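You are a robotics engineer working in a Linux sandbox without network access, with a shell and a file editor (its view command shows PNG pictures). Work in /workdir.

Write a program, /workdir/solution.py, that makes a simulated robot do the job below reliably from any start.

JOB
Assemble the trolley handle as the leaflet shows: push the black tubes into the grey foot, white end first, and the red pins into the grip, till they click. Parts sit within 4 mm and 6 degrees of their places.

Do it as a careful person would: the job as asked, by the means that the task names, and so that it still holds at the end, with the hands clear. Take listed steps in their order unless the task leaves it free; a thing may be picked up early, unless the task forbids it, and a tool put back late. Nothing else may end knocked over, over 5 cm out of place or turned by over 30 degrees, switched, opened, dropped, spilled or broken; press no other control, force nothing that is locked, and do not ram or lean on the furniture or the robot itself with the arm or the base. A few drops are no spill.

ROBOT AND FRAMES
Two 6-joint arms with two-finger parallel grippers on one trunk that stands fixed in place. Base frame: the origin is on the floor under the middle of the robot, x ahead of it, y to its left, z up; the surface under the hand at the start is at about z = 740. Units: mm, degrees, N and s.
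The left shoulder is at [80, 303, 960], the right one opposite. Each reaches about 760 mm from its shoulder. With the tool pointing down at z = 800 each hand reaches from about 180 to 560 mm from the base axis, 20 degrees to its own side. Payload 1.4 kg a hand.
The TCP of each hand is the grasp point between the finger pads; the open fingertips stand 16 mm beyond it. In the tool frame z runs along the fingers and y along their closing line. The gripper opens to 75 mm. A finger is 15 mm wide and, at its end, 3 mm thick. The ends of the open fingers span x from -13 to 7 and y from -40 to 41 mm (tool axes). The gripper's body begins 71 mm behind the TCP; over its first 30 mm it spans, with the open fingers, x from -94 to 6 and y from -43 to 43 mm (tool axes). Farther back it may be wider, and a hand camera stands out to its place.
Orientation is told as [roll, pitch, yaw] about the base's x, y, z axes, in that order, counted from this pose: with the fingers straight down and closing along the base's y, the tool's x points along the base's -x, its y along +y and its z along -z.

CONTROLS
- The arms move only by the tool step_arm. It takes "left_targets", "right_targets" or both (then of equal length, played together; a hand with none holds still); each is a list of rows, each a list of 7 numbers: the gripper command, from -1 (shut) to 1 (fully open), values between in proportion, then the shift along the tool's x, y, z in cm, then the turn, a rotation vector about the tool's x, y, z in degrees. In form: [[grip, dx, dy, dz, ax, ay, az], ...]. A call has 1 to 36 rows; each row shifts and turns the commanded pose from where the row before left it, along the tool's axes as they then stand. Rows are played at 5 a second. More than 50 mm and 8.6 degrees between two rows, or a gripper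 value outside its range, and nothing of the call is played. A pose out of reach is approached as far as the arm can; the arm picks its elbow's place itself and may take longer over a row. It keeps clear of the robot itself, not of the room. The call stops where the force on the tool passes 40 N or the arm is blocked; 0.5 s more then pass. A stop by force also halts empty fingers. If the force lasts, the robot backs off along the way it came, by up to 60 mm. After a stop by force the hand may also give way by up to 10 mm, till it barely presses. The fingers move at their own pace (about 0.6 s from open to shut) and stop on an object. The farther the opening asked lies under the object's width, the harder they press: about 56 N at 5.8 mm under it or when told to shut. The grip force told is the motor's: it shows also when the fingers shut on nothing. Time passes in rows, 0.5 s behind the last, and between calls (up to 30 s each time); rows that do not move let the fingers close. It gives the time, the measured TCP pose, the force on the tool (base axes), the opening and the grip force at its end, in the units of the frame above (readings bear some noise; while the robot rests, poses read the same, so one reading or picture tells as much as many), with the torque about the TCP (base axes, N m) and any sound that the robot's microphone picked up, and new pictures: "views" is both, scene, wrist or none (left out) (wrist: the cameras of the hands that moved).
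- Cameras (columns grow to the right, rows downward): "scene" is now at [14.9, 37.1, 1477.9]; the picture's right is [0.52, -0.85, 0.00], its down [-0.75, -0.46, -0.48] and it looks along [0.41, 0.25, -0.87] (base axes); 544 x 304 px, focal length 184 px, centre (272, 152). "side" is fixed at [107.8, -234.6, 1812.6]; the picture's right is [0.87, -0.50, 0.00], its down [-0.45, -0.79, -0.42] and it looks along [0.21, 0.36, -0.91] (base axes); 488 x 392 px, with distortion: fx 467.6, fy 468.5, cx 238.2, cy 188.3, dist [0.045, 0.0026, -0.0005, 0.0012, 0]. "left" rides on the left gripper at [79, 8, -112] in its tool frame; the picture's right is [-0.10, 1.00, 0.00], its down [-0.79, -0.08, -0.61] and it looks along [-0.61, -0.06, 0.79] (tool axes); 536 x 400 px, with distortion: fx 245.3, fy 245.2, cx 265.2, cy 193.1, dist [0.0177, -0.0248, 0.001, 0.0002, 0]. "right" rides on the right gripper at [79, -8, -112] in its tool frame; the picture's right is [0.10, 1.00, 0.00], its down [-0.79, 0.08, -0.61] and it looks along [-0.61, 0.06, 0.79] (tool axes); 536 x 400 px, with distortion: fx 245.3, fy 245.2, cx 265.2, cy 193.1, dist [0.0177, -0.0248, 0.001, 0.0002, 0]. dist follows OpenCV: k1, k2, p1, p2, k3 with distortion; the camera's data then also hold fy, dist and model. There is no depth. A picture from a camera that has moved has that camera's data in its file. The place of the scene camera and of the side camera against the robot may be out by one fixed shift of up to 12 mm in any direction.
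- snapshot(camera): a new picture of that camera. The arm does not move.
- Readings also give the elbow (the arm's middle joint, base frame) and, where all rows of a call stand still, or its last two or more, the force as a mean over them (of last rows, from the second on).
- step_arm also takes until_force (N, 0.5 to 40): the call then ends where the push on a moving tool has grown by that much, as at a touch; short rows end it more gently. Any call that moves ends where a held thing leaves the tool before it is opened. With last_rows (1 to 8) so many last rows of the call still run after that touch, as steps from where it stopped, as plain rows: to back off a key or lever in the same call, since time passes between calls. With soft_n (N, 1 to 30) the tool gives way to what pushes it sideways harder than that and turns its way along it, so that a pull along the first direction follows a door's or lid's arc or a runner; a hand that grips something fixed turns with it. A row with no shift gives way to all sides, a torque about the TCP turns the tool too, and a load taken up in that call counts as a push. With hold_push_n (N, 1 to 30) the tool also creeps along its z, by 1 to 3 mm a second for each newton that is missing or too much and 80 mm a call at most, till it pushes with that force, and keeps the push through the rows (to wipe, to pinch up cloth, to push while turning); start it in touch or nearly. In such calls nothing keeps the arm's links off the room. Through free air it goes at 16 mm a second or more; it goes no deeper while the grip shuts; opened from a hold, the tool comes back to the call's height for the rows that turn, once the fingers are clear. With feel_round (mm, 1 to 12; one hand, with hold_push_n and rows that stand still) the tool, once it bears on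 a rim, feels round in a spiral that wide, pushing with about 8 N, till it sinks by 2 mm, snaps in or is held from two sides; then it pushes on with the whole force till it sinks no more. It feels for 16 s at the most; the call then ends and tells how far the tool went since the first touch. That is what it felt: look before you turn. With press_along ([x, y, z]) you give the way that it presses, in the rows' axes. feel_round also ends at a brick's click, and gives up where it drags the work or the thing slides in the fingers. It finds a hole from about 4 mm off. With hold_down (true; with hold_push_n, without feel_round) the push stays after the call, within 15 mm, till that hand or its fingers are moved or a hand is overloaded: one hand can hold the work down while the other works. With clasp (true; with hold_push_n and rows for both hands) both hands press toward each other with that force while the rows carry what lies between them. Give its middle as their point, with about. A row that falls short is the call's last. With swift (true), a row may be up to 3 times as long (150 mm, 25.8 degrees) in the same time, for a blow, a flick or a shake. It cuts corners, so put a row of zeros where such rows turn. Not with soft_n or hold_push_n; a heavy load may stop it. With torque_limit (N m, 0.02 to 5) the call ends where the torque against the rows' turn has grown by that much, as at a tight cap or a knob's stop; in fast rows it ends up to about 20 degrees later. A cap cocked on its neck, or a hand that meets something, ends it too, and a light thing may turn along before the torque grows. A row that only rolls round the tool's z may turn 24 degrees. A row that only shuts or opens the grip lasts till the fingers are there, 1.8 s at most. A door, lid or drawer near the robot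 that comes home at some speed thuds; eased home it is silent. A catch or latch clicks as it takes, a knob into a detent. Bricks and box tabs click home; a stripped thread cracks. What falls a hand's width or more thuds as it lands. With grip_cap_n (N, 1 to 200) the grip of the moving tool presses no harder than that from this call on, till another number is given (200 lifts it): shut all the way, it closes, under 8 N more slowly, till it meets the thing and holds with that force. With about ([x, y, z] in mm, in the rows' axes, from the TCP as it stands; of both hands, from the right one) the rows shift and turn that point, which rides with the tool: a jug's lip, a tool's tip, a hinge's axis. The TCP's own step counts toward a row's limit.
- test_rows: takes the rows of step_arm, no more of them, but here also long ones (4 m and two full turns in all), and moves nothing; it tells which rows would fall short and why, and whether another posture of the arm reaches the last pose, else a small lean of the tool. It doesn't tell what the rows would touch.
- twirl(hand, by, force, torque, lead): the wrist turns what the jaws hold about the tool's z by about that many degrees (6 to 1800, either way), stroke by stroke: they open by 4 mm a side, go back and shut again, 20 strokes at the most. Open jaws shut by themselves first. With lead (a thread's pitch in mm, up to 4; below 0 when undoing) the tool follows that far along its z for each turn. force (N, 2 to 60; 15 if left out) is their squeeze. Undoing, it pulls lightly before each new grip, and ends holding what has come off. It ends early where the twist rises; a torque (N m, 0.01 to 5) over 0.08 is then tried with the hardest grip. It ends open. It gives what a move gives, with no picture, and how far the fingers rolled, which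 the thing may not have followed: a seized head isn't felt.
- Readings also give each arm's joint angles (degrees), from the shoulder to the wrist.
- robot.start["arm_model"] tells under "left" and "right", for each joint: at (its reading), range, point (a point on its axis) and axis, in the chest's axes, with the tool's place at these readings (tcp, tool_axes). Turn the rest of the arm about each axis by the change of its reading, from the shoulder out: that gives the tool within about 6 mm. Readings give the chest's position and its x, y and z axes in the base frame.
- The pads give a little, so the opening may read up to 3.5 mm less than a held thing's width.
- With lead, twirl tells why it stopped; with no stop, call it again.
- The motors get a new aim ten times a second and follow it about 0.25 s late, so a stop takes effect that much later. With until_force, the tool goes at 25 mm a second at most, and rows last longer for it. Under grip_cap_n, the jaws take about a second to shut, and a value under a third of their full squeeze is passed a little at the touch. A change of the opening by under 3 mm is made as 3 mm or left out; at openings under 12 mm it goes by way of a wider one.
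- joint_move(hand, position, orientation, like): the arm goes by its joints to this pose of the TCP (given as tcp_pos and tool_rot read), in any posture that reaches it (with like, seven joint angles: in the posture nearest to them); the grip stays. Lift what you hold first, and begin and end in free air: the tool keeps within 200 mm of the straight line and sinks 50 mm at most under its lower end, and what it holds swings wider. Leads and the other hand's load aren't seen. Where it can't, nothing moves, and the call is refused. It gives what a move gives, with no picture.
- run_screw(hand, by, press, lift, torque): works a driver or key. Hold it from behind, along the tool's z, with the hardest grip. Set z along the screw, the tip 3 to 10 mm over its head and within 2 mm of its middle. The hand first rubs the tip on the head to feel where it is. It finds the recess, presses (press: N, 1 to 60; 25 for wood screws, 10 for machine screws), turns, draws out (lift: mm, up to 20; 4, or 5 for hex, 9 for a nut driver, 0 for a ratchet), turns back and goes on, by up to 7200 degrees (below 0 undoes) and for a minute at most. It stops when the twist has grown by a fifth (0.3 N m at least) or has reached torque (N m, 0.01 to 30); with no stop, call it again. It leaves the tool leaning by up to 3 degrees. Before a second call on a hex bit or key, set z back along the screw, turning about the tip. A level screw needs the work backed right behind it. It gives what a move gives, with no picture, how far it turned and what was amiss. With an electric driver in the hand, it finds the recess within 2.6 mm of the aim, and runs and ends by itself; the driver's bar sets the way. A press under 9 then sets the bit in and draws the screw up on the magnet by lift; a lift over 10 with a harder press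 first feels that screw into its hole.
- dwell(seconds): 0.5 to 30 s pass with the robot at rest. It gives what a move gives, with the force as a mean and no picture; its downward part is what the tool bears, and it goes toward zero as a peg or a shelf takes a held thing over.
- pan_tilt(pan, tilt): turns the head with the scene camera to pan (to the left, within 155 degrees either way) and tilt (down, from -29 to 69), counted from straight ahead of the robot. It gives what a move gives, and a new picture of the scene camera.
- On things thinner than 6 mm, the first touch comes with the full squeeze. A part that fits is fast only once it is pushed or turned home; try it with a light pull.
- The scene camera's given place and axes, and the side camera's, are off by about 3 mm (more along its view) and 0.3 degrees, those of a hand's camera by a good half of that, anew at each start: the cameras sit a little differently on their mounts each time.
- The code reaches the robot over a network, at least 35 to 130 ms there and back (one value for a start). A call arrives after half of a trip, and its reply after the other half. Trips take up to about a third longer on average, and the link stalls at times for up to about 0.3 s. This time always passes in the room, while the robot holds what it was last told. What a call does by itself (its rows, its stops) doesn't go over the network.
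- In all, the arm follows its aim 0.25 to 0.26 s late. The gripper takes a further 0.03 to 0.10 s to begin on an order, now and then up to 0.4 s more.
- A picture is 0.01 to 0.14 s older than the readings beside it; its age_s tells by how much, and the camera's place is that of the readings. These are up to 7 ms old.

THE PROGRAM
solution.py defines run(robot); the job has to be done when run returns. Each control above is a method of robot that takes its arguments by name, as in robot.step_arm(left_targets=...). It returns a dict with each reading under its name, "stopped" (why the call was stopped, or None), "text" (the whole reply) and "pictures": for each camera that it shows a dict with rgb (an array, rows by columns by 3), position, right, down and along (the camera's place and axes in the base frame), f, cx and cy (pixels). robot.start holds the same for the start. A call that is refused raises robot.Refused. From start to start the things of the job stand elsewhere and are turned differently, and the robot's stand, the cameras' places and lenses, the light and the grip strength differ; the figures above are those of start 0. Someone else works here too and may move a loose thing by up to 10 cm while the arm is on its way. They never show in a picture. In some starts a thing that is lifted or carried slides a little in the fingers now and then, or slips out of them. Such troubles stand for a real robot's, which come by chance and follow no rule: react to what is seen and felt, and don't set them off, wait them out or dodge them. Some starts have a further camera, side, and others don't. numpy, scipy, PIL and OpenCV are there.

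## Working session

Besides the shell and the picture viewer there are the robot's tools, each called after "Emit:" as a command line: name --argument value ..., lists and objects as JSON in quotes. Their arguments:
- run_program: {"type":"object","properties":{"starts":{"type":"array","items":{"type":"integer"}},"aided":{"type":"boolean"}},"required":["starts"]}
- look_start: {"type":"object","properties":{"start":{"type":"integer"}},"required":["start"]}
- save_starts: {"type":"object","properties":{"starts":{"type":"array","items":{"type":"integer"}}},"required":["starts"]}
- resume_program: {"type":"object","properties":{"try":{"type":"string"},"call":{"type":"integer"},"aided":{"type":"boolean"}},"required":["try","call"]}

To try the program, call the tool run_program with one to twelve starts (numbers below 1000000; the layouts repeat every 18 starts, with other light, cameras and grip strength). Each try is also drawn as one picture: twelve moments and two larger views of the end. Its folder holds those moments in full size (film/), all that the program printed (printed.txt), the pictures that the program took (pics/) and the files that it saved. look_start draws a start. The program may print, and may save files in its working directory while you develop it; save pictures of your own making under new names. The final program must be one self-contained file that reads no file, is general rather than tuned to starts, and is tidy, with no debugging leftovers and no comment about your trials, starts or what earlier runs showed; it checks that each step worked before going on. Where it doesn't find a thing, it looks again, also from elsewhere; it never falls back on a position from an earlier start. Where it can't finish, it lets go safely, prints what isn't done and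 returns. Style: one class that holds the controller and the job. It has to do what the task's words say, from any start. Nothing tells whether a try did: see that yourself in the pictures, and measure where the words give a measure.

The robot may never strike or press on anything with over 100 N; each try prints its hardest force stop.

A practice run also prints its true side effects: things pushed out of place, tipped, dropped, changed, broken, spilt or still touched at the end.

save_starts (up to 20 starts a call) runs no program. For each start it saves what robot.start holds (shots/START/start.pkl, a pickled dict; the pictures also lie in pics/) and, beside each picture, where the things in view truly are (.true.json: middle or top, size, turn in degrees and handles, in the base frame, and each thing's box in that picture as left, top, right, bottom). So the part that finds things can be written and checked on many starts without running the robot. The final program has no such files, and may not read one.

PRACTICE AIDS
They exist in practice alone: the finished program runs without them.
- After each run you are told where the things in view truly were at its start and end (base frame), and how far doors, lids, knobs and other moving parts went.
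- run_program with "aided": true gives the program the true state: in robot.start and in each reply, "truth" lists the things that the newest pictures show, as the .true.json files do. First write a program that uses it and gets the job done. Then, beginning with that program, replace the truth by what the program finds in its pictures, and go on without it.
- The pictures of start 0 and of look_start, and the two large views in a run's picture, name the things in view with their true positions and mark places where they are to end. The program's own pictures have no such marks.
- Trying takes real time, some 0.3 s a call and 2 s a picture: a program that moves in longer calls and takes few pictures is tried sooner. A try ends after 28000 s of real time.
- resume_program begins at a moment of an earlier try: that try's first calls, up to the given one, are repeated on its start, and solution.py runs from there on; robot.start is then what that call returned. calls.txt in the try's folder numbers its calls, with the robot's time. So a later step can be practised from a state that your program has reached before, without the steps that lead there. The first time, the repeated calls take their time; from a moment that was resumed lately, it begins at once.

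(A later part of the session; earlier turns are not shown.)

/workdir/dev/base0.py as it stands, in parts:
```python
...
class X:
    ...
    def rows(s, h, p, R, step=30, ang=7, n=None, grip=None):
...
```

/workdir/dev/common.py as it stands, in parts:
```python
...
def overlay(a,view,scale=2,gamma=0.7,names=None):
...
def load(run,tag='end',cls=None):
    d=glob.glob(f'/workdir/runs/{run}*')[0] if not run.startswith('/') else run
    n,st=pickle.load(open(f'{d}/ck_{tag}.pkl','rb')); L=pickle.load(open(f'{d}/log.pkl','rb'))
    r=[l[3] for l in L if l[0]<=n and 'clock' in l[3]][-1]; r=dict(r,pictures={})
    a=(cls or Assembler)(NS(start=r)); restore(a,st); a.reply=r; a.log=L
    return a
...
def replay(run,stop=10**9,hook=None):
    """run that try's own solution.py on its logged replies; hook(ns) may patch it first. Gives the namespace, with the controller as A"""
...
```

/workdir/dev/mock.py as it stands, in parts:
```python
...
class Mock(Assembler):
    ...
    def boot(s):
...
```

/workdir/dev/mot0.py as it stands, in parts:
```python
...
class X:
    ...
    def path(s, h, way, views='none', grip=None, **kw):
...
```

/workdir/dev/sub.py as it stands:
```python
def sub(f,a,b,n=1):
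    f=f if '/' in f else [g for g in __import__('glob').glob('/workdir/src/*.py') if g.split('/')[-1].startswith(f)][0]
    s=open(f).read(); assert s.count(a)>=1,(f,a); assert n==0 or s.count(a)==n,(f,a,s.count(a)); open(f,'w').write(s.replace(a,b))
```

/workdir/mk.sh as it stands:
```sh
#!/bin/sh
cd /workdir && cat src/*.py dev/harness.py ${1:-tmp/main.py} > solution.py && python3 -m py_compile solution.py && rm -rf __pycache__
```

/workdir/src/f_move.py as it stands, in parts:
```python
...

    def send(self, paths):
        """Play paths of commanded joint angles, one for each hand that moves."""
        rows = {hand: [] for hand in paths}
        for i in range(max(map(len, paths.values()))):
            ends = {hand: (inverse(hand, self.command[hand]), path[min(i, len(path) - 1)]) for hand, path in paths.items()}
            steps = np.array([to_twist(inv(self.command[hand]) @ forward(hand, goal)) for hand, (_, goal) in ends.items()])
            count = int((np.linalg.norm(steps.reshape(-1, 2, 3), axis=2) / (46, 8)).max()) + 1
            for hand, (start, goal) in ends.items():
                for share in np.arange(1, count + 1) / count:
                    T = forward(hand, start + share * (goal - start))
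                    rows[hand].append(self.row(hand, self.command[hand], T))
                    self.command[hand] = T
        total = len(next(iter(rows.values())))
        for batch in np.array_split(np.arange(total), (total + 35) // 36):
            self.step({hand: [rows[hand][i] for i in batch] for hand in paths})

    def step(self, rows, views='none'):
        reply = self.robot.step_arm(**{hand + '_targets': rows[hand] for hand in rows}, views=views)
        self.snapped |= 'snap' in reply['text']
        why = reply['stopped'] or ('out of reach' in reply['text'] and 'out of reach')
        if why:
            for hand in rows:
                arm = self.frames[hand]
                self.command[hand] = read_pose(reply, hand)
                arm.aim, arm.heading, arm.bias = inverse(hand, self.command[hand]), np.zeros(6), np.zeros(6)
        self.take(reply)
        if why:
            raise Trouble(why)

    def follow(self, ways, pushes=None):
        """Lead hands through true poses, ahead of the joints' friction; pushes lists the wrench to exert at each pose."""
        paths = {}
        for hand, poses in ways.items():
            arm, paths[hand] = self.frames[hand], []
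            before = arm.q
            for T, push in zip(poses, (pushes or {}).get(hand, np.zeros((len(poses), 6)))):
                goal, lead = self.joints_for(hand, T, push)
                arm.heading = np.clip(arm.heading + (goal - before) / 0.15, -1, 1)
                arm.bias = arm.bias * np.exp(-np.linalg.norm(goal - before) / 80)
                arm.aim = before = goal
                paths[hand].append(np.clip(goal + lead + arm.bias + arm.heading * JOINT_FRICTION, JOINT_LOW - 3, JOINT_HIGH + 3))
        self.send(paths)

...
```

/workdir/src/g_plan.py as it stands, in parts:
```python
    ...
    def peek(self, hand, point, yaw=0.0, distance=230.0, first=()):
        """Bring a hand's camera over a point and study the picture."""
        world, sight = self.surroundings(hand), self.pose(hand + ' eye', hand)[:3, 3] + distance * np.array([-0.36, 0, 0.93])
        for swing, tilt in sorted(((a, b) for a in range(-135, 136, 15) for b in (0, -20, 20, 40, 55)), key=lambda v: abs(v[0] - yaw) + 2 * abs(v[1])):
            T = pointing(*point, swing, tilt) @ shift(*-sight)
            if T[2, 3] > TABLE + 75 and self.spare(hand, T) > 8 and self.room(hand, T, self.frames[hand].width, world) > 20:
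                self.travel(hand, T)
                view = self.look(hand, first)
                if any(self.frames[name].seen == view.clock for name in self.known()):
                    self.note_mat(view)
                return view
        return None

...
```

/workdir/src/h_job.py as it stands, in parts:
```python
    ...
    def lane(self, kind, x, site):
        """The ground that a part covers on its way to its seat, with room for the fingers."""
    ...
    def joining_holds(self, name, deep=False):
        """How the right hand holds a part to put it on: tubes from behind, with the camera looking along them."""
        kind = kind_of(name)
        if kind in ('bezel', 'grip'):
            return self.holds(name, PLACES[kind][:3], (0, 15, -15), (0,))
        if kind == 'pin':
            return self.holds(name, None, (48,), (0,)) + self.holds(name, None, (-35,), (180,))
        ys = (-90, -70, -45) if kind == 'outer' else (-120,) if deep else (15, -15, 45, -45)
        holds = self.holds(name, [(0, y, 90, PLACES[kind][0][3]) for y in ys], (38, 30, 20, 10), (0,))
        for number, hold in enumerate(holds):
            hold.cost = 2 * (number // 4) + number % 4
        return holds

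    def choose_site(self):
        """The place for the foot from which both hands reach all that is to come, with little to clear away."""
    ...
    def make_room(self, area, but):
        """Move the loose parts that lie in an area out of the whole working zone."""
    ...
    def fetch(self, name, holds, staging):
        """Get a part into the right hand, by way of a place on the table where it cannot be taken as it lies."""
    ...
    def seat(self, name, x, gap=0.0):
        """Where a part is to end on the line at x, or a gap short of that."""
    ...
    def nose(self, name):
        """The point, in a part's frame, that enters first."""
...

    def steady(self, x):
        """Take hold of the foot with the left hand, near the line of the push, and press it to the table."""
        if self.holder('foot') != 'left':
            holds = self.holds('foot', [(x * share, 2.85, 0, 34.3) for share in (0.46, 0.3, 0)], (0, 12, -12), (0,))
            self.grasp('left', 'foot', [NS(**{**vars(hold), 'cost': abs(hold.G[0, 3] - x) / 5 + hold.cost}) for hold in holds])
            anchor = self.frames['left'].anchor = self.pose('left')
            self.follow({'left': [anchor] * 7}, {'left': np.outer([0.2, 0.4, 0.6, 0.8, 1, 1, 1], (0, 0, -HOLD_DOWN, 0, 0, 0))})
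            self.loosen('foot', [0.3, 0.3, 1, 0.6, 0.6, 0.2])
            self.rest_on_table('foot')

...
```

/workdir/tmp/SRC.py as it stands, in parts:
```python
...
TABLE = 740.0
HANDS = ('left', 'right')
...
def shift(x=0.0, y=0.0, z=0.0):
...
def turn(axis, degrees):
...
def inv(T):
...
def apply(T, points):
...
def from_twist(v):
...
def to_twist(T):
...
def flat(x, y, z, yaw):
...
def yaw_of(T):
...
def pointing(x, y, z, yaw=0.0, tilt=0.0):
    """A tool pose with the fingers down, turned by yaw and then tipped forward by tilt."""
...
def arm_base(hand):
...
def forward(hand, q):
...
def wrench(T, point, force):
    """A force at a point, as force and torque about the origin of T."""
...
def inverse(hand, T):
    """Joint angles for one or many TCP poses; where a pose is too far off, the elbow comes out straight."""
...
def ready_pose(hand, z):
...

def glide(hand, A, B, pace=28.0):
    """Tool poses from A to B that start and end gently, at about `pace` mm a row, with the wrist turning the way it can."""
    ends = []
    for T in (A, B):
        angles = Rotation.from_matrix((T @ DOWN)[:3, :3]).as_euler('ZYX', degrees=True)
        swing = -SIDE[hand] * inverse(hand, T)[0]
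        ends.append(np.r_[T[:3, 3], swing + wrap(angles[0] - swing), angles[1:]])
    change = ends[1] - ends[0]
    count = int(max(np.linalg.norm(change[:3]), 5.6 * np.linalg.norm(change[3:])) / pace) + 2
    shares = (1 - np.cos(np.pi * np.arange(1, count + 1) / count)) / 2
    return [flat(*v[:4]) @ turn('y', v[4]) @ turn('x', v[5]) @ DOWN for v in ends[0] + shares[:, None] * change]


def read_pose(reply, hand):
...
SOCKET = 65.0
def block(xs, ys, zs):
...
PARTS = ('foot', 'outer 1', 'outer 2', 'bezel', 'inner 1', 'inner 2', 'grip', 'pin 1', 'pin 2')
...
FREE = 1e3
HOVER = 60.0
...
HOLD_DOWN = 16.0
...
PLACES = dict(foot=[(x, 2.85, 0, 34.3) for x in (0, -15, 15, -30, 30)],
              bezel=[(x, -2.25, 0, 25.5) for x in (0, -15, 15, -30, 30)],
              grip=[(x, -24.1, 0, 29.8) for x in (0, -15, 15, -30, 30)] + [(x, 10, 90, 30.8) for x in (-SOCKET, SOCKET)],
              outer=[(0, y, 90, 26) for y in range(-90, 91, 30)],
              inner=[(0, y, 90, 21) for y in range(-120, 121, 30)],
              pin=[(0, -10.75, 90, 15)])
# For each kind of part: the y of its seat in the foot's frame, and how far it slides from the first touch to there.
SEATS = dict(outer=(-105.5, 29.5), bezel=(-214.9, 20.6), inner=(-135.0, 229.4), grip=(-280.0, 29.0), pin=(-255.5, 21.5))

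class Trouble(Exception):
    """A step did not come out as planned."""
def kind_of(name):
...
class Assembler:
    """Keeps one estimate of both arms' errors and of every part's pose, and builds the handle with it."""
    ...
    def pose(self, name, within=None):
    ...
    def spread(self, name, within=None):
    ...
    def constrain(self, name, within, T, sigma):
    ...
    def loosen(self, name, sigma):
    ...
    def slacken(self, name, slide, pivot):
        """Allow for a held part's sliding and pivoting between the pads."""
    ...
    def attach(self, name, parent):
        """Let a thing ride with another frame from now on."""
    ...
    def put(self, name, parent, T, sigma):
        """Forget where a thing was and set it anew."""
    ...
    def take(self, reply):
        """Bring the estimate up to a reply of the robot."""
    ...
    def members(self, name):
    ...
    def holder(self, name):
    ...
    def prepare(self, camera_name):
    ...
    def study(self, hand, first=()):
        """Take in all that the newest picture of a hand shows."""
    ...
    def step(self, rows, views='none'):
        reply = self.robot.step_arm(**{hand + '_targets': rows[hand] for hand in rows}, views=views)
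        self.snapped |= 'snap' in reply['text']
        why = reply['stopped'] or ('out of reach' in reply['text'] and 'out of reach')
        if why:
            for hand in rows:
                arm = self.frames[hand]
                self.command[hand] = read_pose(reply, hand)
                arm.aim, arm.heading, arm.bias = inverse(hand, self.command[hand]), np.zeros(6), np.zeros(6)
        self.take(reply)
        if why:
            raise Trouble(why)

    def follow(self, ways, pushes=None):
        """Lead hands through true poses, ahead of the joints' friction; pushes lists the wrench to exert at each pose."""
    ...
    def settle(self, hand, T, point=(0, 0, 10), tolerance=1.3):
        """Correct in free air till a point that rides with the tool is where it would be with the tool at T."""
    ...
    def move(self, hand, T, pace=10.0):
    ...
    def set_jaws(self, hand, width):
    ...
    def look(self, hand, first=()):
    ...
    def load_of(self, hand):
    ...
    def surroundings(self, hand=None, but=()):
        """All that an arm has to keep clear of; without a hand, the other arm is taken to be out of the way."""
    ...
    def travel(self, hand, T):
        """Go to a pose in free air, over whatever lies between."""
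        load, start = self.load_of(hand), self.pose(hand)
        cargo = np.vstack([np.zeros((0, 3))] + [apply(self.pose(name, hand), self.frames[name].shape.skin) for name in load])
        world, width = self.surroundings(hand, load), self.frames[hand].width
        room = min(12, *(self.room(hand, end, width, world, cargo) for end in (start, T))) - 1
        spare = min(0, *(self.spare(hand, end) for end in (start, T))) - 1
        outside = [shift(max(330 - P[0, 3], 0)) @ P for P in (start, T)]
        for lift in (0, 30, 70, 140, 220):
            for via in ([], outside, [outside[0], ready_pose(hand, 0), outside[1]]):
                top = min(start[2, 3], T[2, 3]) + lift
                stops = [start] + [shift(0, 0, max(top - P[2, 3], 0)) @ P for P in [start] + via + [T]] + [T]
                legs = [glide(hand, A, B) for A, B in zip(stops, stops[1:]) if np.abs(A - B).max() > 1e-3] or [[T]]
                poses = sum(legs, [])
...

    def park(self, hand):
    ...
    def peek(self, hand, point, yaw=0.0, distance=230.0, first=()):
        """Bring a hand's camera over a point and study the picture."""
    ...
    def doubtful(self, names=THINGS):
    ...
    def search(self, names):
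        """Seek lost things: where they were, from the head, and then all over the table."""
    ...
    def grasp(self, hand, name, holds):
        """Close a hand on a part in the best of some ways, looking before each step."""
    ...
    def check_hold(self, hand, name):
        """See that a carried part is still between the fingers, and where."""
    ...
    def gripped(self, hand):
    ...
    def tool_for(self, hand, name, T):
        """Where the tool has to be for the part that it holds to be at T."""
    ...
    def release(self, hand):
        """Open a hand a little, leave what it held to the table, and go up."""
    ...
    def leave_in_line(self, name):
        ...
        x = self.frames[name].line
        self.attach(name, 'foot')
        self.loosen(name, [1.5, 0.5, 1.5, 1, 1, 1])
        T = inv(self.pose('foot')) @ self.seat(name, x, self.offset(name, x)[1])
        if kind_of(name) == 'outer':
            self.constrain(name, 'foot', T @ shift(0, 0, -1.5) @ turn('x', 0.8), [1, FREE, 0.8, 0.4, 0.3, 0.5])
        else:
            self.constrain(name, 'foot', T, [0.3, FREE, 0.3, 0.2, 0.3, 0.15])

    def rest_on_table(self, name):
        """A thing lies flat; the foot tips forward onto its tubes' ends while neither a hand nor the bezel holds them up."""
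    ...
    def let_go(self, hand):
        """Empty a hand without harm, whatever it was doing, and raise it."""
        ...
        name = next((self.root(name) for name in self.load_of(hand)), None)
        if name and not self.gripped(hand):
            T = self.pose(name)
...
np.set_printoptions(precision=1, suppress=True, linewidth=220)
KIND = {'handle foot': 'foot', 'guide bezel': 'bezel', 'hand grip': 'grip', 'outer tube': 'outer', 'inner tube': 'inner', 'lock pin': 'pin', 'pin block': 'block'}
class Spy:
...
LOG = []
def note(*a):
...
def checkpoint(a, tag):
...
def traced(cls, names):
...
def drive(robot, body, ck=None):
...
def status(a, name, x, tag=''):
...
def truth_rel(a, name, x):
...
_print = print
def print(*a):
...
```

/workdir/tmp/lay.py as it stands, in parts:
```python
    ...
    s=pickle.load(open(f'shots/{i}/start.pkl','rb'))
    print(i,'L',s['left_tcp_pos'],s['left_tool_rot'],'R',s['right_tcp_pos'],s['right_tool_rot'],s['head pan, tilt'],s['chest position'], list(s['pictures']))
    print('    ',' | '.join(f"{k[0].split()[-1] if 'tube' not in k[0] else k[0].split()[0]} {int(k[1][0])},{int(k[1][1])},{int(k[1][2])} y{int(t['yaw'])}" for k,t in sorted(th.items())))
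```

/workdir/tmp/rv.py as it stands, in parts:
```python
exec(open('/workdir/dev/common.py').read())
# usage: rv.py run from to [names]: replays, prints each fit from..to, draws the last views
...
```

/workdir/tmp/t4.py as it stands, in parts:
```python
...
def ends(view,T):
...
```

View /workdir/tmp/v.png

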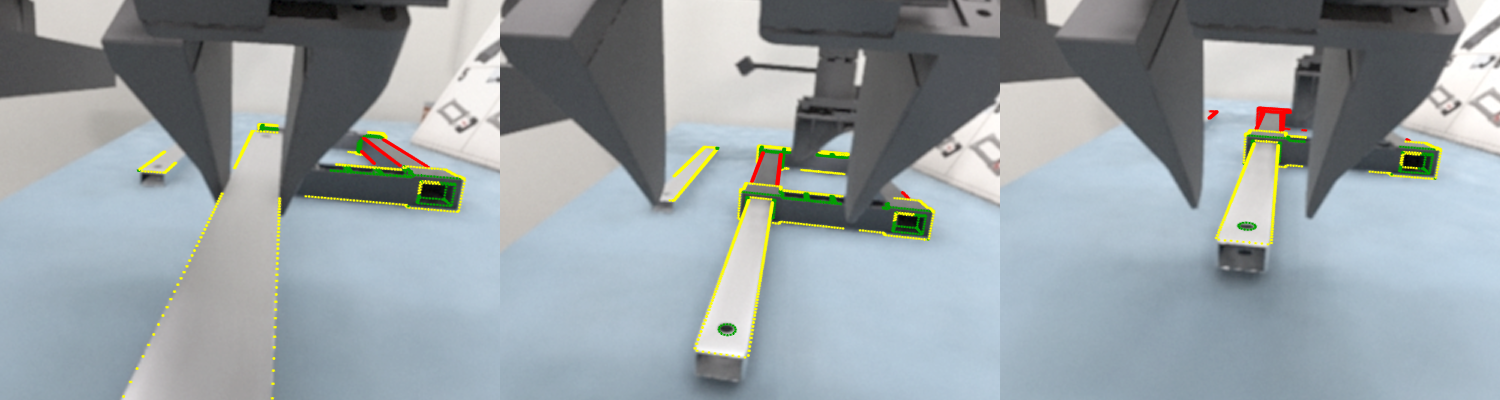

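```bash
cd /workdir && cat > tmp/t.py <<'E'
exec(open('/workdir/dev/common.py').read())
ims=[]
def hook(ns):
    A=ns['Assembler']; st=A.study; tk=A.take
    def g(a,hand,first=()):
        if ns['R'].n in (549,) and len(ims)<1: ims.append(overlay(a,a.prepare(hand),2,names=['bezel','inner 1']))
        v=st(a,hand,first)
        if ns['R'].n in (549,) and hand=='right' and len(ims)<2: ims.append(overlay(a,v,2)); print(ns['R'].n,a.pose('inner 1','foot')[:3,3],np.sqrt(np.diag(a.spread('inner 1','foot'))))
        return v
    def t(a,r):
        tk(a,r)
        if 540<ns['R'].n<551: print(ns['R'].n,'hand in foot',apply(a.pose('right','foot'),(0,0,10)),'inner',to_twist(a.pose('inner 1','foot')),'foot',a.pose('foot')[:3,3],[(t['centre']) for t in r['truth'] if t['name'] in('handle foot','inner tube')], r['right_tcp_pos'])
    A.study=g; A.take=t; ns['print']=lambda *a:None
ns=replay('026_start3',550,hook)
cv2.imwrite('/workdir/tmp/v.png',np.hstack([i[200:600,250:850] for i in ims]))
E
python3 tmp/t.py
```

```text
541 hand in foot [ -64.9 -410.8   20. ] inner [ -65.3 -288.5   -0.1    0.1   -0.1   -0.3] foot [505.2 228.1 752.9] [[500.0, 229.0, 753.0], [399.0, -43.0, 752.0], [330.0, 149.0, 747.0]] [383.0, -173.5, 782.9]
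542 hand in foot [ -65.  -411.2    3.5] inner [ -65.3 -288.1   -0.2    0.2   -0.1   -0.3] foot [505.2 228.2 752.9] [[500.0, 229.0, 753.0], [399.0, -43.0, 752.0], [330.0, 149.0, 747.0]] [381.7, -173.3, 765.6]
543 hand in foot [ -65.3 -410.7    3.2] inner [ -65.3 -288.1   -0.2    0.2   -0.1   -0.3] foot [505.2 228.2 752.9] [[500.0, 229.0, 753.0], [399.0, -43.0, 752.0], [330.0, 149.0, 747.0]] [381.6, -172.8, 765.4]
544 hand in foot [ -65.7 -363.8    7.3] inner [ -65.  -241.2    5.6    1.    -0.1   -0.3] foot [505.2 228.5 753. ] [[500.0, 229.0, 753.0], [406.0, 4.0, 753.0], [330.0, 149.0, 747.0]] [388.0, -125.5, 769.4]
545 hand in foot [ -66.6 -319.     6.5] inner [ -65.9 -196.4    5.2    1.2   -0.1   -0.3] foot [505.4 229.2 753. ] [[500.0, 229.0, 753.0], [411.0, 49.0, 754.0], [330.0, 149.0, 747.0]] [393.6, -79.3, 770.3]
546 hand in foot [ -65.6 -279.3    7. ] inner [ -65.  -156.7    4.     0.4    0.1   -0.3] foot [505.2 228.3 752.9] [[500.0, 229.0, 753.0], [416.0, 87.0, 753.0], [330.0, 149.0, 747.0]] [398.0, -39.4, 771.2]
547 hand in foot [ -65.6 -264.7    7.5] inner [ -64.9 -142.2    4.1    0.2    0.1   -0.3] foot [505.  227.9 753. ] [[500.0, 229.0, 753.0], [418.0, 102.0, 753.0], [330.0, 149.0, 747.0]] [399.1, -25.1, 771.8]
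548 hand in foot [ -65.6 -265.     7.3] inner [ -64.8 -142.5    4.1    0.3   -0.1   -0.4] foot [504.9 228.1 752.8] [[500.0, 229.0, 753.0], [418.0, 102.0, 753.0], [330.0, 149.0, 747.0]] [398.9, -25.2, 770.9]
549 hand in foot [ -65.7 -265.1    7.1] inner [ -64.9 -142.6    4.     0.3   -0.1   -0.4] foot [505.  228.2 752.9] [[500.0, 229.0, 753.0], [418.0, 102.0, 753.0], [330.0, 149.0, 747.0]] [398.9, -25.2, 770.9]
549 [ -64.1 -143.1    3.6] [0.8 1.4 5.9 2.7 0.5 0.4]
550 hand in foot [ -66.7 -266.3    6.2] inner [ -65.3 -143.9    3.1    0.3   -0.3   -0.7] foot [505.6 229.2 753.4] [[500.0, 229.0, 753.0], [418.0, 102.0, 753.0], [330.0, 149.0, 747.0]] [398.7, -25.0, 771.0]
```

View /workdir/tmp/v.png

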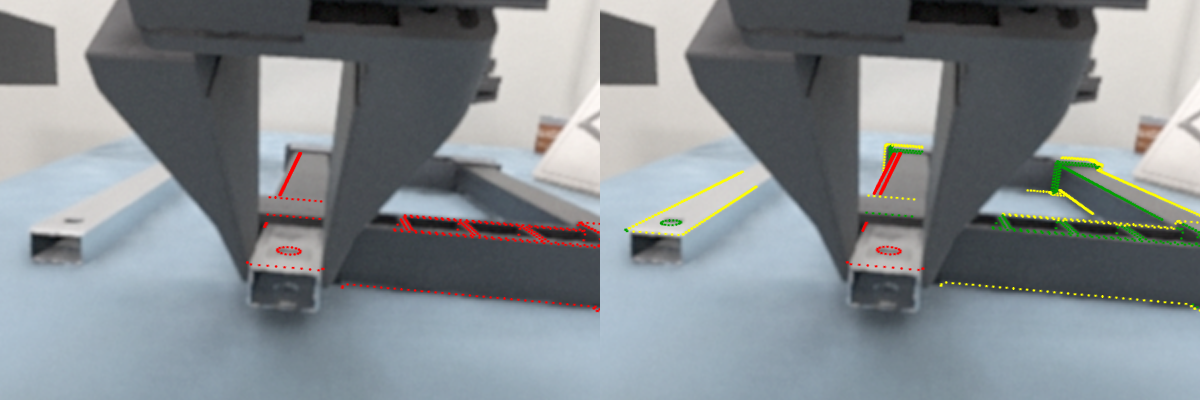

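```bash
cd /workdir && cp -r src tmp/src_026 && cat > tmp/ed.py <<'E'
exec(open('/workdir/dev/sub.py').read())
sub('d_',"SEATS = dict(outer=(-105.5, 29.5), bezel=(-214.9, 20.6), inner=(-135.0, 229.4), grip=(-280.0, 29.0), pin=(-255.5, 21.5))",
"""SEATS = dict(outer=(-107.2, 27.8), bezel=(-218.1, 19.1), inner=(-137.2, 230.9), grip=(-282.2, 29.0), pin=(-257.7, 21.5))
STEPS = (('outer', -SOCKET), ('outer', SOCKET), ('bezel', 0), ('inner', -SOCKET), ('inner', SOCKET), ('grip', 0), ('pin', SOCKET), ('pin', -SOCKET))""")
sub('f_',"""        reply = self.robot.step_arm(**{hand + '_targets': rows[hand] for hand in rows}, views=views)
""","""        try:
            reply = self.robot.step_arm(**{hand + '_targets': rows[hand] for hand in rows}, views=views)
        except self.robot.Refused as why:
            reply = dict(self.reply, stopped=str(why), text='')
""")
sub('f_',"""        outside = [shift(max(330 - P[0, 3], 0)) @ P for P in (start, T)]
        for lift in (0, 30, 70, 140, 220):
            for via in ([], outside, [outside[0], ready_pose(hand, 0), outside[1]]):
                top = min(start[2, 3], T[2, 3]) + lift
                stops = [start] + [shift(0, 0, max(top - P[2, 3], 0)) @ P for P in [start] + via + [T]] + [T]
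""","""        ends = [shift(max(330 - P[0, 3], 0)) @ drawn_in(hand, P) for P in (start, T)]
        for lift in (0, 30, 70, 140, 220):
            for via in ([start, T], ends, [start, *ends, T], [start, ends[0], ready_pose(hand, 0), ends[1], T], [ends[0], ready_pose(hand, 0), ends[1]]):
                top = min(start[2, 3], T[2, 3]) + lift
                stops = [start] + [shift(0, 0, max(top - P[2, 3], 0)) @ P for P in via] + [T]
""")
sub('a_',"""def glide(""","""def drawn_in(hand, T):
    \"\"\"A tool pose moved toward the shoulder as far as needed to leave the arm well bent.\"\"\"
    way = (apply(T, (-44, 0, -240)) - arm_base(hand)[:3, 3])[:2]
    return shift(*way * min(420 / np.linalg.norm(way) - 1, 0)) @ T


def glide(""")
sub('g_',"""        self.loosen(name, [1.5, 0.5, 1.5, 1, 1, 1])
        T = inv(self.pose('foot')) @ self.seat(name, x, self.offset(name, x)[1])
        if kind_of(name) == 'outer':
            self.constrain(name, 'foot', T @ shift(0, 0, -1.5) @ turn('x', 0.8), [1, FREE, 0.8, 0.4, 0.3, 0.5])
        else:
            self.constrain(name, 'foot', T, [0.3, FREE, 0.3, 0.2, 0.3, 0.15])
""","""        gap = max(self.offset(name, x)[1], 0)
        T, play = inv(self.pose('foot')) @ self.seat(name, x, gap), dict(outer=0.8, inner=gap / 300).get(kind_of(name), 0)
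        sigma = [0.3 + play, 4 if kind_of(name) in ('inner', 'pin') else 1.5, 0.3 + play, 0.15 + play / 2, 0.3, 0.15 + play / 2]
        self.put(name, 'foot', T @ shift(0, 0, -2 * play) @ turn('x', play), sigma)
""")
sub('g_',"""        self.attach(name, 'foot')
        gap""","""        gap""")
sub('g_',"if name and not self.gripped(hand):","if name and not self.gripped(hand) and self.frames[name].line is None:")
E
python3 tmp/ed.py && python3 - <<'E'
s=open('/workdir/src/h_job.py').read()
head=s[:s.index("    def steady(self, x):")]
head=head.replace("""        ys = (-90, -70, -45) if kind == 'outer' else (-120,) if deep else (15, -15, 45, -45)
        holds = self.holds(name, [(0, y, 90, PLACES[kind][0][3]) for y in ys], (38, 30, 20, 10), (0,))
""","""        ys = (-90, -70, -45) if kind == 'outer' else (-118,) if deep else (15, -15, 45, -45)
        holds = self.holds(name, [(0, y, 90, PLACES[kind][0][3]) for y in ys], (20, 30, 10, 38) if deep and kind == 'inner' else (38, 30, 20, 10), (0,))
""")
tail='''    def brace(self, force):
        """The wrench with which the left hand holds the foot down."""
        anchor = self.frames['left'].anchor
        return wrench(anchor, anchor[:3, 3] + 3 * self.pose('foot')[:3, 1], (0, 0, -force))

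    def steady(self, x):
        """Take hold of the foot with the left hand, near the line of the push, and press it level to the table."""
        if self.holder('foot') != 'left':
            holds = self.holds('foot', [(x * share, 2.85, 0, 34.3) for share in (0.46, 0.3, 0)], (0, 12, -12), (0,))
            self.grasp('left', 'foot', [NS(**{**vars(hold), 'cost': abs(hold.G[0, 3] - x) / 5 + hold.cost}) for hold in holds])
            T = self.pose('foot')
            anchor = self.frames['left'].anchor = self.tool_for('left', 'foot', flat(T[0, 3], T[1, 3], TABLE + 13, yaw_of(T)))
            self.follow({'left': [anchor] * 7}, {'left': np.outer([0.2, 0.4, 0.6, 0.8, 1, 1, 1], self.brace(HOLD_DOWN))})
            self.loosen('foot', [0.3, 0.3, 1, 0.6, 0.6, 0.2])
            self.rest_on_table('foot')

    def watch(self, name):
        """Look at the work with the cameras of the hands that are on it."""
        if not self.gripped('right'):
            raise Trouble('the %s slipped out' % name)
        hands = [hand for hand in reversed(HANDS) if self.load_of(hand)]
        self.step({hand: [[self.grip[hand]] + [0.0] * 6] for hand in hands}, views='wrist')
        self.loosen('foot', [0.2, 0.2, 0.2, 0.1, 0.1, 0.1])
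        self.rest_on_table('foot')
        for slack in (0.1 if kind_of(name) == 'pin' else 0.4, 3, 7):
            self.slacken(name, slack, slack)
            for hand in hands:
                self.study(hand, self.members('foot') + [name])
            if self.frames[name].missed < self.reply['clock'] or self.frames[name].seen == self.reply['clock']:
                break

    def aim(self, name, x, gap, aside):
        """Bring the part in the right hand in line with its seat, but for a small offset across and up."""
        for _ in range(4):
            self.watch(name)
            goal = self.seat(name, x, gap) @ shift(aside[0], 0, aside[1])
            corners = self.nose(name) + block((-SOCKET, SOCKET) if x == 0 else [0], [0], [0])
            if np.linalg.norm((apply(inv(goal) @ self.pose(name), corners) - corners) * (1, 0.3, 1), axis=1).max() < 0.9:
                break
            T = self.tool_for('right', name, goal)
            self.move('right', T, 4)
            self.settle('right', T, apply(self.pose(name, 'right'), self.nose(name)), 0.8)

    def press(self, T, line, stroke, force, skew=(0, 0)):
        """Lead the right hand on from T along the y of a line, while its push rises and eases off again and the left hand bears against it."""
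        point, way, push = line[:3, 3], line[:3, 1], line[:3, :3] @ (skew[0], 1, skew[1])
        rise = np.linspace(0, 1, int(np.clip(max(abs(stroke), force) / 3, 4, 22)) + 1)[1:]
        forces = force * np.r_[rise, 1, 1, 1, np.linspace(1, 0, 2 + int(force / 4))[1:]]
        ways = {'right': [shift(*way * stroke * min((k + 1) / len(rise), 1)) @ T for k in range(len(forces))]}
        pushes = {'right': [wrench(T, point, force * push) for T, force in zip(ways['right'], forces)]}
        if self.holder('foot') == 'left':
            anchor = self.frames['left'].anchor
            ways['left'] = [anchor] * len(forces)
            pushes['left'] = [wrench(anchor, point, -0.6 * force * way) + self.brace(HOLD_DOWN + 0.4 * force) for force in forces]
        self.follow(ways, pushes)

    def shove(self, name, x, gap, force, aside=(0, 0)):
        """Lead the held part along its line to a gap from its seat. Gives how far it went."""
        start = self.offset(name, x)[1]
        line = self.seat(name, x, start) @ shift(aside[0], 0, aside[1])
        self.press(self.tool_for('right', name, line), line, start - gap, force)
        self.slacken(name, *((0.1, 0.5) if kind_of(name) == 'pin' else (0.3, 1.2)))
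        return start - self.offset(name, x)[1]

    def engage(self, name, x):
        """Find the mouth with the part's nose and enter it.

        A tube is aimed high, since the soft wrist dips it at a touch; the bezel and the grip glide in on the table.
        """
        depth, high = SEATS[kind_of(name)][1], dict(outer=1.5, inner=0.8, pin=0).get(kind_of(name), 1.5)
        for across, up in ((0, 0), (0, 0), (0, 1.5), (1.5, 0), (-1.5, 0), (0, -1.5), (1.5, 1.5), (-1.5, 1.5), (1.5, -1.5), (-1.5, -1.5)):
            self.aim(name, x, depth + 4, (across, high + up * (x != 0)))
            for way_in, force in ((3, 0), (8, 0.3), (14, 0.8)):
                height = up - 2 if x == 0 else (up + high) * (force == 0)
                self.shove(name, x, depth - way_in, force, (across, height))
                if self.offset(name, x)[1] > depth - way_in + 5.5:
                    break
            self.watch(name)
            offset = self.offset(name, x)
            if offset[1] < depth - 8.5 and np.abs(offset[::2]).max() < 3:
                self.frames[name].line, self.frames['right'].burden, self.snapped = x, None, False
                return
            self.shove(name, x, depth + 6, 0)
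        raise Trouble('the %s does not find its way in' % name)

    def slide(self, name, x, goal):
        """Push an entered part on to about a gap from its seat, no harder than it takes."""
        force = 1.5
        while self.offset(name, x)[1] > goal + 5:
            if force > 17:
                raise Trouble('the %s sticks' % name)
            step = min(self.offset(name, x)[1] - goal, 45)
            if self.shove(name, x, self.offset(name, x)[1] - step, force) < step / 2:
                force += 3
                self.watch(name)

    def push_home(self, name, x):
        """Press a part that has no latch till it goes no farther."""
        for force in (4, 7, 9, 11):
            if self.shove(name, x, min(self.offset(name, x)[1] - 2, 0), force) < 1 and force > 4:
                break

    def pressing_holds(self, name):
        """Where the shut fingertips go to press: into a black tube's open end, or onto a pin's head."""
        if kind_of(name) == 'pin':
            return [shift(0, -15.5, 0) @ turn('y', spin) @ turn('x', -90) @ turn('y', tilt) @ shift(0, 0, -16)
                    for tilt in (0, 12) for spin in range(0, 360, 30)]
        return [pointing(0, -110, 0, 90 + swing, tilt) @ turn('z', roll) @ shift(0, 0, -16)
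                for tilt in (55, 50, 45) for swing, roll in ((0, 90), (-12, 85), (-24, 80))]

    def snap_home(self, name, x):
        """Press a black tube or a pin from behind till it snaps in: harder each time, and against any drift of the fingertips."""
        thing, world = self.frames[name], self.surroundings('right', [name])
        ways = [(min(self.spare('right', self.pose(name) @ G), 20) - number / 10, G) for number, G in enumerate(self.pressing_holds(name))
                if self.room('right', self.seat(name, x) @ G, 0, world) > 4]
        spare, G = max(ways, key=lambda way: way[0], default=(0, None))
        if spare < 2:
            raise Trouble('no way to press the %s' % name)
        self.set_jaws('right', 0)
        self.travel('right', shift(0, 0, 12) @ self.pose(name) @ shift(0, -25, 0) @ G)
        skew = np.array([0, -0.07 * (kind_of(name) == 'outer')])
        for force in (18, 23, 27, 31):
            for gap in (14, 11, 0):
                if self.look('right', self.members(name)).clock == thing.missed:
                    raise Trouble('the %s is not where it was' % name)
                T = self.pose(name) @ shift(0, -gap, 0) @ G
                self.move('right', T, 5)
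                if gap:
                    self.settle('right', T, (0, 0, 16))
            line = shift(*apply(T, (0, 0, 16)) - self.seat(name, x)[:3, 3]) @ self.seat(name, x)
            self.press(T, line, max(self.offset(name, x)[1], 2), force, skew)
            skew -= np.clip(apply(inv(line) @ self.pose('right'), (0, 0, 16))[::2] / 80, -0.08, 0.08)
            self.move('right', self.pose(name) @ shift(0, -16, 0) @ G, 5)
            if self.snapped:
                self.put(name, 'foot', inv(self.pose('foot')) @ self.seat(name, x), [0.2, 0.3, 0.2, 0.1, 0.1, 0.1])
                return self.move('right', shift(0, 0, 30) @ self.pose('right'))
            self.loosen(name, [0, 2, 0, 0, 0, 0])
        raise Trouble('the %s does not snap in' % name)

    def review(self, name):
        """Look from above how far an entered part is from its seat. One that is not on its line counts as loose again."""
        thing = self.frames[name]
        for yaw, doubt in ((45, 3), (0, 8), (80, 15)):
            self.loosen(name, [0, doubt, 0, 0, 0, 0])
            rear = apply(self.pose(name), (0, np.array(thing.shape.boxes)[:, 2].min() + 15, 0))
            view = self.peek('right', rear, yaw, 190, self.members(name))
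            if view and thing.seen == view.clock:
                return self.offset(name, thing.line)[1]
        self.attach(name, None)
        thing.line, thing.home, thing.missed = None, False, self.reply['clock']
        raise Trouble('the %s is not on its line' % name)

    def enter(self, name, x):
        """Bring a tube, the bezel or the grip, and start it on its way."""
        kind, (y, depth) = kind_of(name), SEATS[kind_of(name)]
        way = self.pose('foot') @ np.array([shift(x, y - depth - 20, HOVER), shift(x, y - depth + 30, 0), shift(x, y - depth + 30, HOVER)])
        holds = self.joining_holds(name)
        for hold in holds:
            hold.spare = self.spare('right', way @ hold.G)
            hold.cost += max(15 - hold.spare.min(), 0) / 2
        self.make_room(self.lane(kind, x, self.pose('foot')), [name])
        self.fetch(name, [hold for hold in holds if hold.spare[:2].min() > 5], self.seat(name, x, depth + 30))
        self.travel('right', self.tool_for('right', name, shift(0, 0, 25) @ self.seat(name, x, depth + (55 if kind == 'outer' else 20))))
        self.check_hold('right', name)
        self.steady(x)
        self.move('right', self.tool_for('right', name, shift(0, 0, 4) @ self.seat(name, x, depth + 15)))
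        self.engage(name, x)
        self.slide(name, x, self.frames['right'].hold.G[1, 3] + y - SEATS['bezel'][0] + 60 if kind == 'inner' else 2)

    def enter_pin(self, name, x):
        """Stand a pin in its hole in the grip, deep enough to pass the silver tube's wall."""
        thing, T = self.frames[name], self.pose(name)
        self.fetch(name, self.joining_holds(name), flat(T[0, 3], T[1, 3], 0, -70))
        world, ways = self.surroundings('right', [name]), []
        for thing.spin in range(0, 360, 10):
            tools = [self.tool_for('right', name, self.seat(name, x, gap)) for gap in (12, 30, 55)]
            spare = self.spare('right', np.array(tools)).min()
            if spare > 3:
                room = min(self.room('right', T @ shift(0, 0, -1), self.frames['right'].width, world) for T in tools)
                ways.append((min(spare, 30) / 5 + min(room, 8) - 100 * (room < 3), thing.spin))
        rating, thing.spin = max(ways, default=(-1, 0))
        if rating < 0:
            raise Trouble('no way to stand the %s in its hole' % name)
        self.travel('right', self.tool_for('right', name, self.seat(name, x, 55)))
        self.check_hold('right', name)
        self.move('right', self.tool_for('right', name, self.seat(name, x, 30)), 6)
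        self.engage(name, x)
        self.slide(name, x, 5)

    def join(self, name, x):
        """Put a part in its place and see that it is home."""
        thing, kind = self.frames[name], kind_of(name)
        if thing.line is None:
            (self.enter_pin if kind == 'pin' else self.enter)(name, x)
            if x != 0:
                self.release('right')
        elif self.review(name) < 2.5 and kind not in ('outer', 'pin'):
            return
        if kind != 'pin':
            self.steady(x)
        if kind in ('outer', 'pin'):
            self.snap_home(name, x)
        else:
            if self.holder(name) != 'right':
                self.grasp('right', name, self.joining_holds(name, True))
                self.slide(name, x, 8)
            self.push_home(name, x)
            self.release('right')
        if kind != 'pin':
            self.release('left')
        if kind not in ('outer', 'pin') and self.review(name) > 2.5:
            raise Trouble('the %s is not home' % name)
'''
open('/workdir/src/h_job.py','w').write(head+tail)
open('/workdir/src/i_run.py','w').write('''
    # ---- the job

    def attempt(self, step, *args):
        """Do a step; after trouble, free the hands, find what has moved, and try again."""
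        for tries_left in range(5, -1, -1):
            try:
                if self.troubled:
                    self.recover()
                return step(*args)
            except Trouble as why:
                print('Trouble: %s' % why)
                self.troubled = True
                if not tries_left:
                    raise

    def recover(self):
        for hand in reversed(HANDS):
            self.let_go(hand)
        self.search(self.doubtful(PARTS))
        self.troubled = False

    def fit_next(self, kind, x):
        """Fill a place with the part that is already on its way there, or else with the nearest of its kind."""
        names = [name for name in PARTS if kind_of(name) == kind and self.frames[name].line in (None, x)]
        name = min(names, key=lambda name: (self.frames[name].line is None, np.linalg.norm((self.pose(name) - self.seat(name, x))[:2, 3])))
        self.join(name, x)
        self.frames[name].home = True

    def clear_hands(self):
        for hand in reversed(HANDS):
            self.let_go(hand)
            self.park(hand)
''')
E
cat > tmp/main.py <<'E'
traced(Assembler, ['survey', 'search', 'grasp', 'release', 'shift_part', 'overview', 'fetch', 'recover', 'join', 'engage', 'slide', 'push_home', 'snap_home'])
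class Dbg:
    def shove(a, name, x, gap, force, *r):
        d = _shove(a, name, x, gap, force, *r); status(a, name, x, f'shove {gap:.0f} {force}'); return d
    def press(a, T, line, stroke, force, *r):
        _press(a, T, line, stroke, force, *r)
        if r: note(f'press [{a.robot.n}]', force, 'skew', r[0] * 100, 'stroke %.1f' % stroke, 'tips', apply(inv(line) @ a.pose('right'), (0, 0, 16)), 'SNAP' * a.snapped)
    def watch(a, name):
        _watch(a, name); truth_rel(a, name, 0)
    def review(a, name):
        g = _review(a, name); note('review', name, round(g, 1)); truth_rel(a, name, 0); return g
_shove, _watch, _press, _review = Assembler.shove, Assembler.watch, Assembler.press, Assembler.review
Assembler.shove, Assembler.watch, Assembler.press, Assembler.review = Dbg.shove, Dbg.watch, Dbg.press, Dbg.review
def body(a):
    if a.site is None:
        a.attempt(a.survey); checkpoint(a, 'survey')
        a.choose_site(); note('site', a.site[:3, 3], yaw_of(a.site))
        a.attempt(a.place_foot); checkpoint(a, 'foot')
    for k, (kind, x) in enumerate(STEPS):
        if not any(a.frames[n].home and a.frames[n].line == x and kind_of(n) == kind for n in PARTS):
            a.attempt(a.fit_next, kind, x); checkpoint(a, f'{k}{kind}')
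    a.clear_hands()
def run(robot): drive(robot, body)
E
./mk.sh && sed -n '/def joining_holds/,/return holds/p' src/h_job.py
```

```text
    def joining_holds(self, name, deep=False):
        """How the right hand holds a part to put it on: tubes from behind, with the camera looking along them."""
        kind = kind_of(name)
        if kind in ('bezel', 'grip'):
            return self.holds(name, PLACES[kind][:3], (0, 15, -15), (0,))
        if kind == 'pin':
            return self.holds(name, None, (48,), (0,)) + self.holds(name, None, (-35,), (180,))
        ys = (-90, -70, -45) if kind == 'outer' else (-118,) if deep else (15, -15, 45, -45)
        holds = self.holds(name, [(0, y, 90, PLACES[kind][0][3]) for y in ys], (20, 30, 10, 38) if deep and kind == 'inner' else (38, 30, 20, 10), (0,))
        for number, hold in enumerate(holds):
            hold.cost = 2 * (number // 4) + number % 4
        return holds
```

```bash
cd /workdir && cat > tmp/ed.py <<'E'
exec(open('/workdir/dev/sub.py').read())
s=open('/workdir/src/f_move.py').read()
a=s.index("    def send(self, paths):"); b=s.index("    def follow(")
s=s[:a]+'''    def send(self, paths):
        """Play paths of commanded joint angles, one for each hand that moves."""
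        rows, last = {hand: [] for hand in paths}, dict(self.command)
        for i in range(max(map(len, paths.values()))):
            ends = {hand: (inverse(hand, last[hand]), path[min(i, len(path) - 1)]) for hand, path in paths.items()}
            steps = np.array([to_twist(inv(last[hand]) @ forward(hand, goal)) for hand, (_, goal) in ends.items()])
            count = int((np.linalg.norm(steps.reshape(-1, 2, 3), axis=2) / (46, 8)).max()) + 1
            for hand, (start, goal) in ends.items():
                for share in np.arange(1, count + 1) / count:
                    T = forward(hand, start + share * (goal - start))
                    rows[hand].append(self.row(hand, last[hand], T))
                    last[hand] = T
        total = len(next(iter(rows.values())))
        for batch in np.array_split(np.arange(total), (total + 35) // 36):
            self.step({hand: [rows[hand][i] for i in batch] for hand in paths})

    def step(self, rows, views='none'):
        try:
            reply = self.robot.step_arm(**{hand + '_targets': rows[hand] for hand in rows}, views=views)
        except self.robot.Refused as why:
            raise Trouble(why) from None
        self.snapped |= 'snap' in reply['text']
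        why = reply['stopped'] or ('out of reach' in reply['text'] and 'out of reach')
        for hand in rows:
            for row in rows[hand]:
                self.command[hand] = self.command[hand] @ from_twist(np.multiply(row[1:], (10, 10, 10, 1, 1, 1)))
            if why:
                arm, self.command[hand] = self.frames[hand], read_pose(reply, hand)
                arm.aim, arm.heading, arm.bias = inverse(hand, self.command[hand]), np.zeros(6), np.zeros(6)
        self.take(reply)
        if why:
            raise Trouble(why)

'''+s[b:]
open('/workdir/src/f_move.py','w').write(s)
E
python3 tmp/ed.py && ./mk.sh && cat > tmp/t.py <<'E'
exec(open('/workdir/dev/mock.py').read())
for run in ('026_start2','026_start3'):
    a=load(run,'bezel',Mock).boot(); LOG.clear()
    def engage(name,x):
        a.move('right',a.tool_for('right',name,a.seat(name,x,SEATS[kind_of(name)][1]-14))); a.frames[name].line=x; a.frames['right'].burden=None; a.snapped=True
        note('engage',name,a.frames['right'].q, a.frames[name].spin, a.frames['right'].hold.opening)
    a.engage=engage; a.watch=lambda n:None; a.note_mat=lambda v:None; a.push_home=lambda n,x:a.shove(n,x,0,0)
    t=time.time()
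    for kind,x in STEPS[3:]:
        try: a.fit_next(kind,x)
        except Trouble as e: print('TROUBLE',kind,x,e); break
        print(kind,x,a.robot.n,round(time.time()-t))
    a.clear_hands(); _print('\n'.join(l for l in LOG if 'PRINT' not in l))
E
python3 tmp/t.py
```

```text
inner -65.0 53 1
inner 65.0 90 1
grip 0 130 2
pin 65.0 171 3
pin -65.0 194 3
engage inner 1 [ 15.7  24.6 133.5   3.9  53.3 -63.8] 0.0 43
engage inner 2 [ 17.3  46.8  92.1  21.7  53.7 -62. ] 0.0 43
engage grip [29.1 55.  74.1 47.7 88.5 34.7] 0.0 51.8
engage pin 2 [16.7 66.9 61.7 47.2 46.5 92.7] 200 37
engage pin 1 [ 65.4  53.8  87.7  43.3 129.5 -75.9] 60 23
TROUBLE inner -65.0 the inner 2 is not on its line
engage inner 2 [ 21.7  31.5 122.    5.2  57.5 -55.7] 0.0 43
```

```bash
cd /workdir && cat >> tmp/t.py <<'E'
print(a.pose('inner 2')[:3,3], a.pose('inner 2','foot'), a.frames['inner 2'].seen, a.reply['clock'], a.frames['inner 2'].missed)
E
sed -i "s/a.engage=engage;/pk=a.peek\n    def peek(*k):\n        v=pk(*k); note('peek',k[:4],v); return v\n    a.peek=peek; a.engage=engage;/" tmp/t.py && python3 tmp/t.py | tail -12
```

```text
peek ('right', array([443.5, -49.7, 753. ]), 45, 190) namespace(clock=542.4)
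engage pin 2 [16.7 66.9 61.7 47.2 46.5 92.7] 200 37
engage pin 1 [ 65.4  53.8  87.7  43.3 129.5 -75.9] 60 23
TROUBLE inner -65.0 the inner 2 is not on its line
engage inner 2 [ 21.7  31.5 122.    5.2  57.5 -55.7] 0.0 43
peek ('right', array([408.6, -19.3, 753. ]), 45, 190) None
peek ('right', array([408.6, -19.3, 753. ]), 0, 190) None
peek ('right', array([408.6, -19.3, 753. ]), 80, 190) None
[423.6  99.8 753. ] [[   1.     0.    -0.   -65. ]
 [   0.     1.    -0.  -137.3]
 [  -0.     0.     1.    -0. ]
 [   0.     0.     0.     1. ]] 714.4 714.4 714.4
```

```bash
cd /workdir && sed -i 's/if T\[2, 3\] > TABLE + 75 and self.spare/if T[2, 3] > TABLE + 60 and self.spare/' src/g_plan.py && python3 tmp/t.py | grep -v "^peek" | tail -16; ./mk.sh
```

```text
engage pin 2 [16.7 66.9 61.7 47.2 46.5 92.7] 200 37
engage pin 1 [ 65.4  53.8  87.7  43.3 129.5 -75.9] 60 23
inner -65.0 37 0
inner 65.0 88 1
grip 0 133 2
pin 65.0 157 2
pin -65.0 180 3
engage inner 2 [ 21.7  31.5 122.    5.2  57.5 -55.7] 0.0 43
engage inner 1 [ 14.   51.7  82.8  29.1  55.2 -64.6] 0.0 43
engage grip [25.4 60.5 63.6 55.  90.3 31.8] 0.0 51.8
engage pin 1 [13.6 74.5 46.4 57.9 48.3 90.2] 200 37
engage pin 2 [ 60.2  56.   84.   45.1 131.8 -81.1] 60 37
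[422.6 100.  753. ] [[   1.     0.    -0.   -65. ]
 [   0.     1.    -0.  -137.3]
 [  -0.     0.     1.    -0. ]
 [   0.     0.     0.     1. ]] 755.4 755.4 -1.0
```

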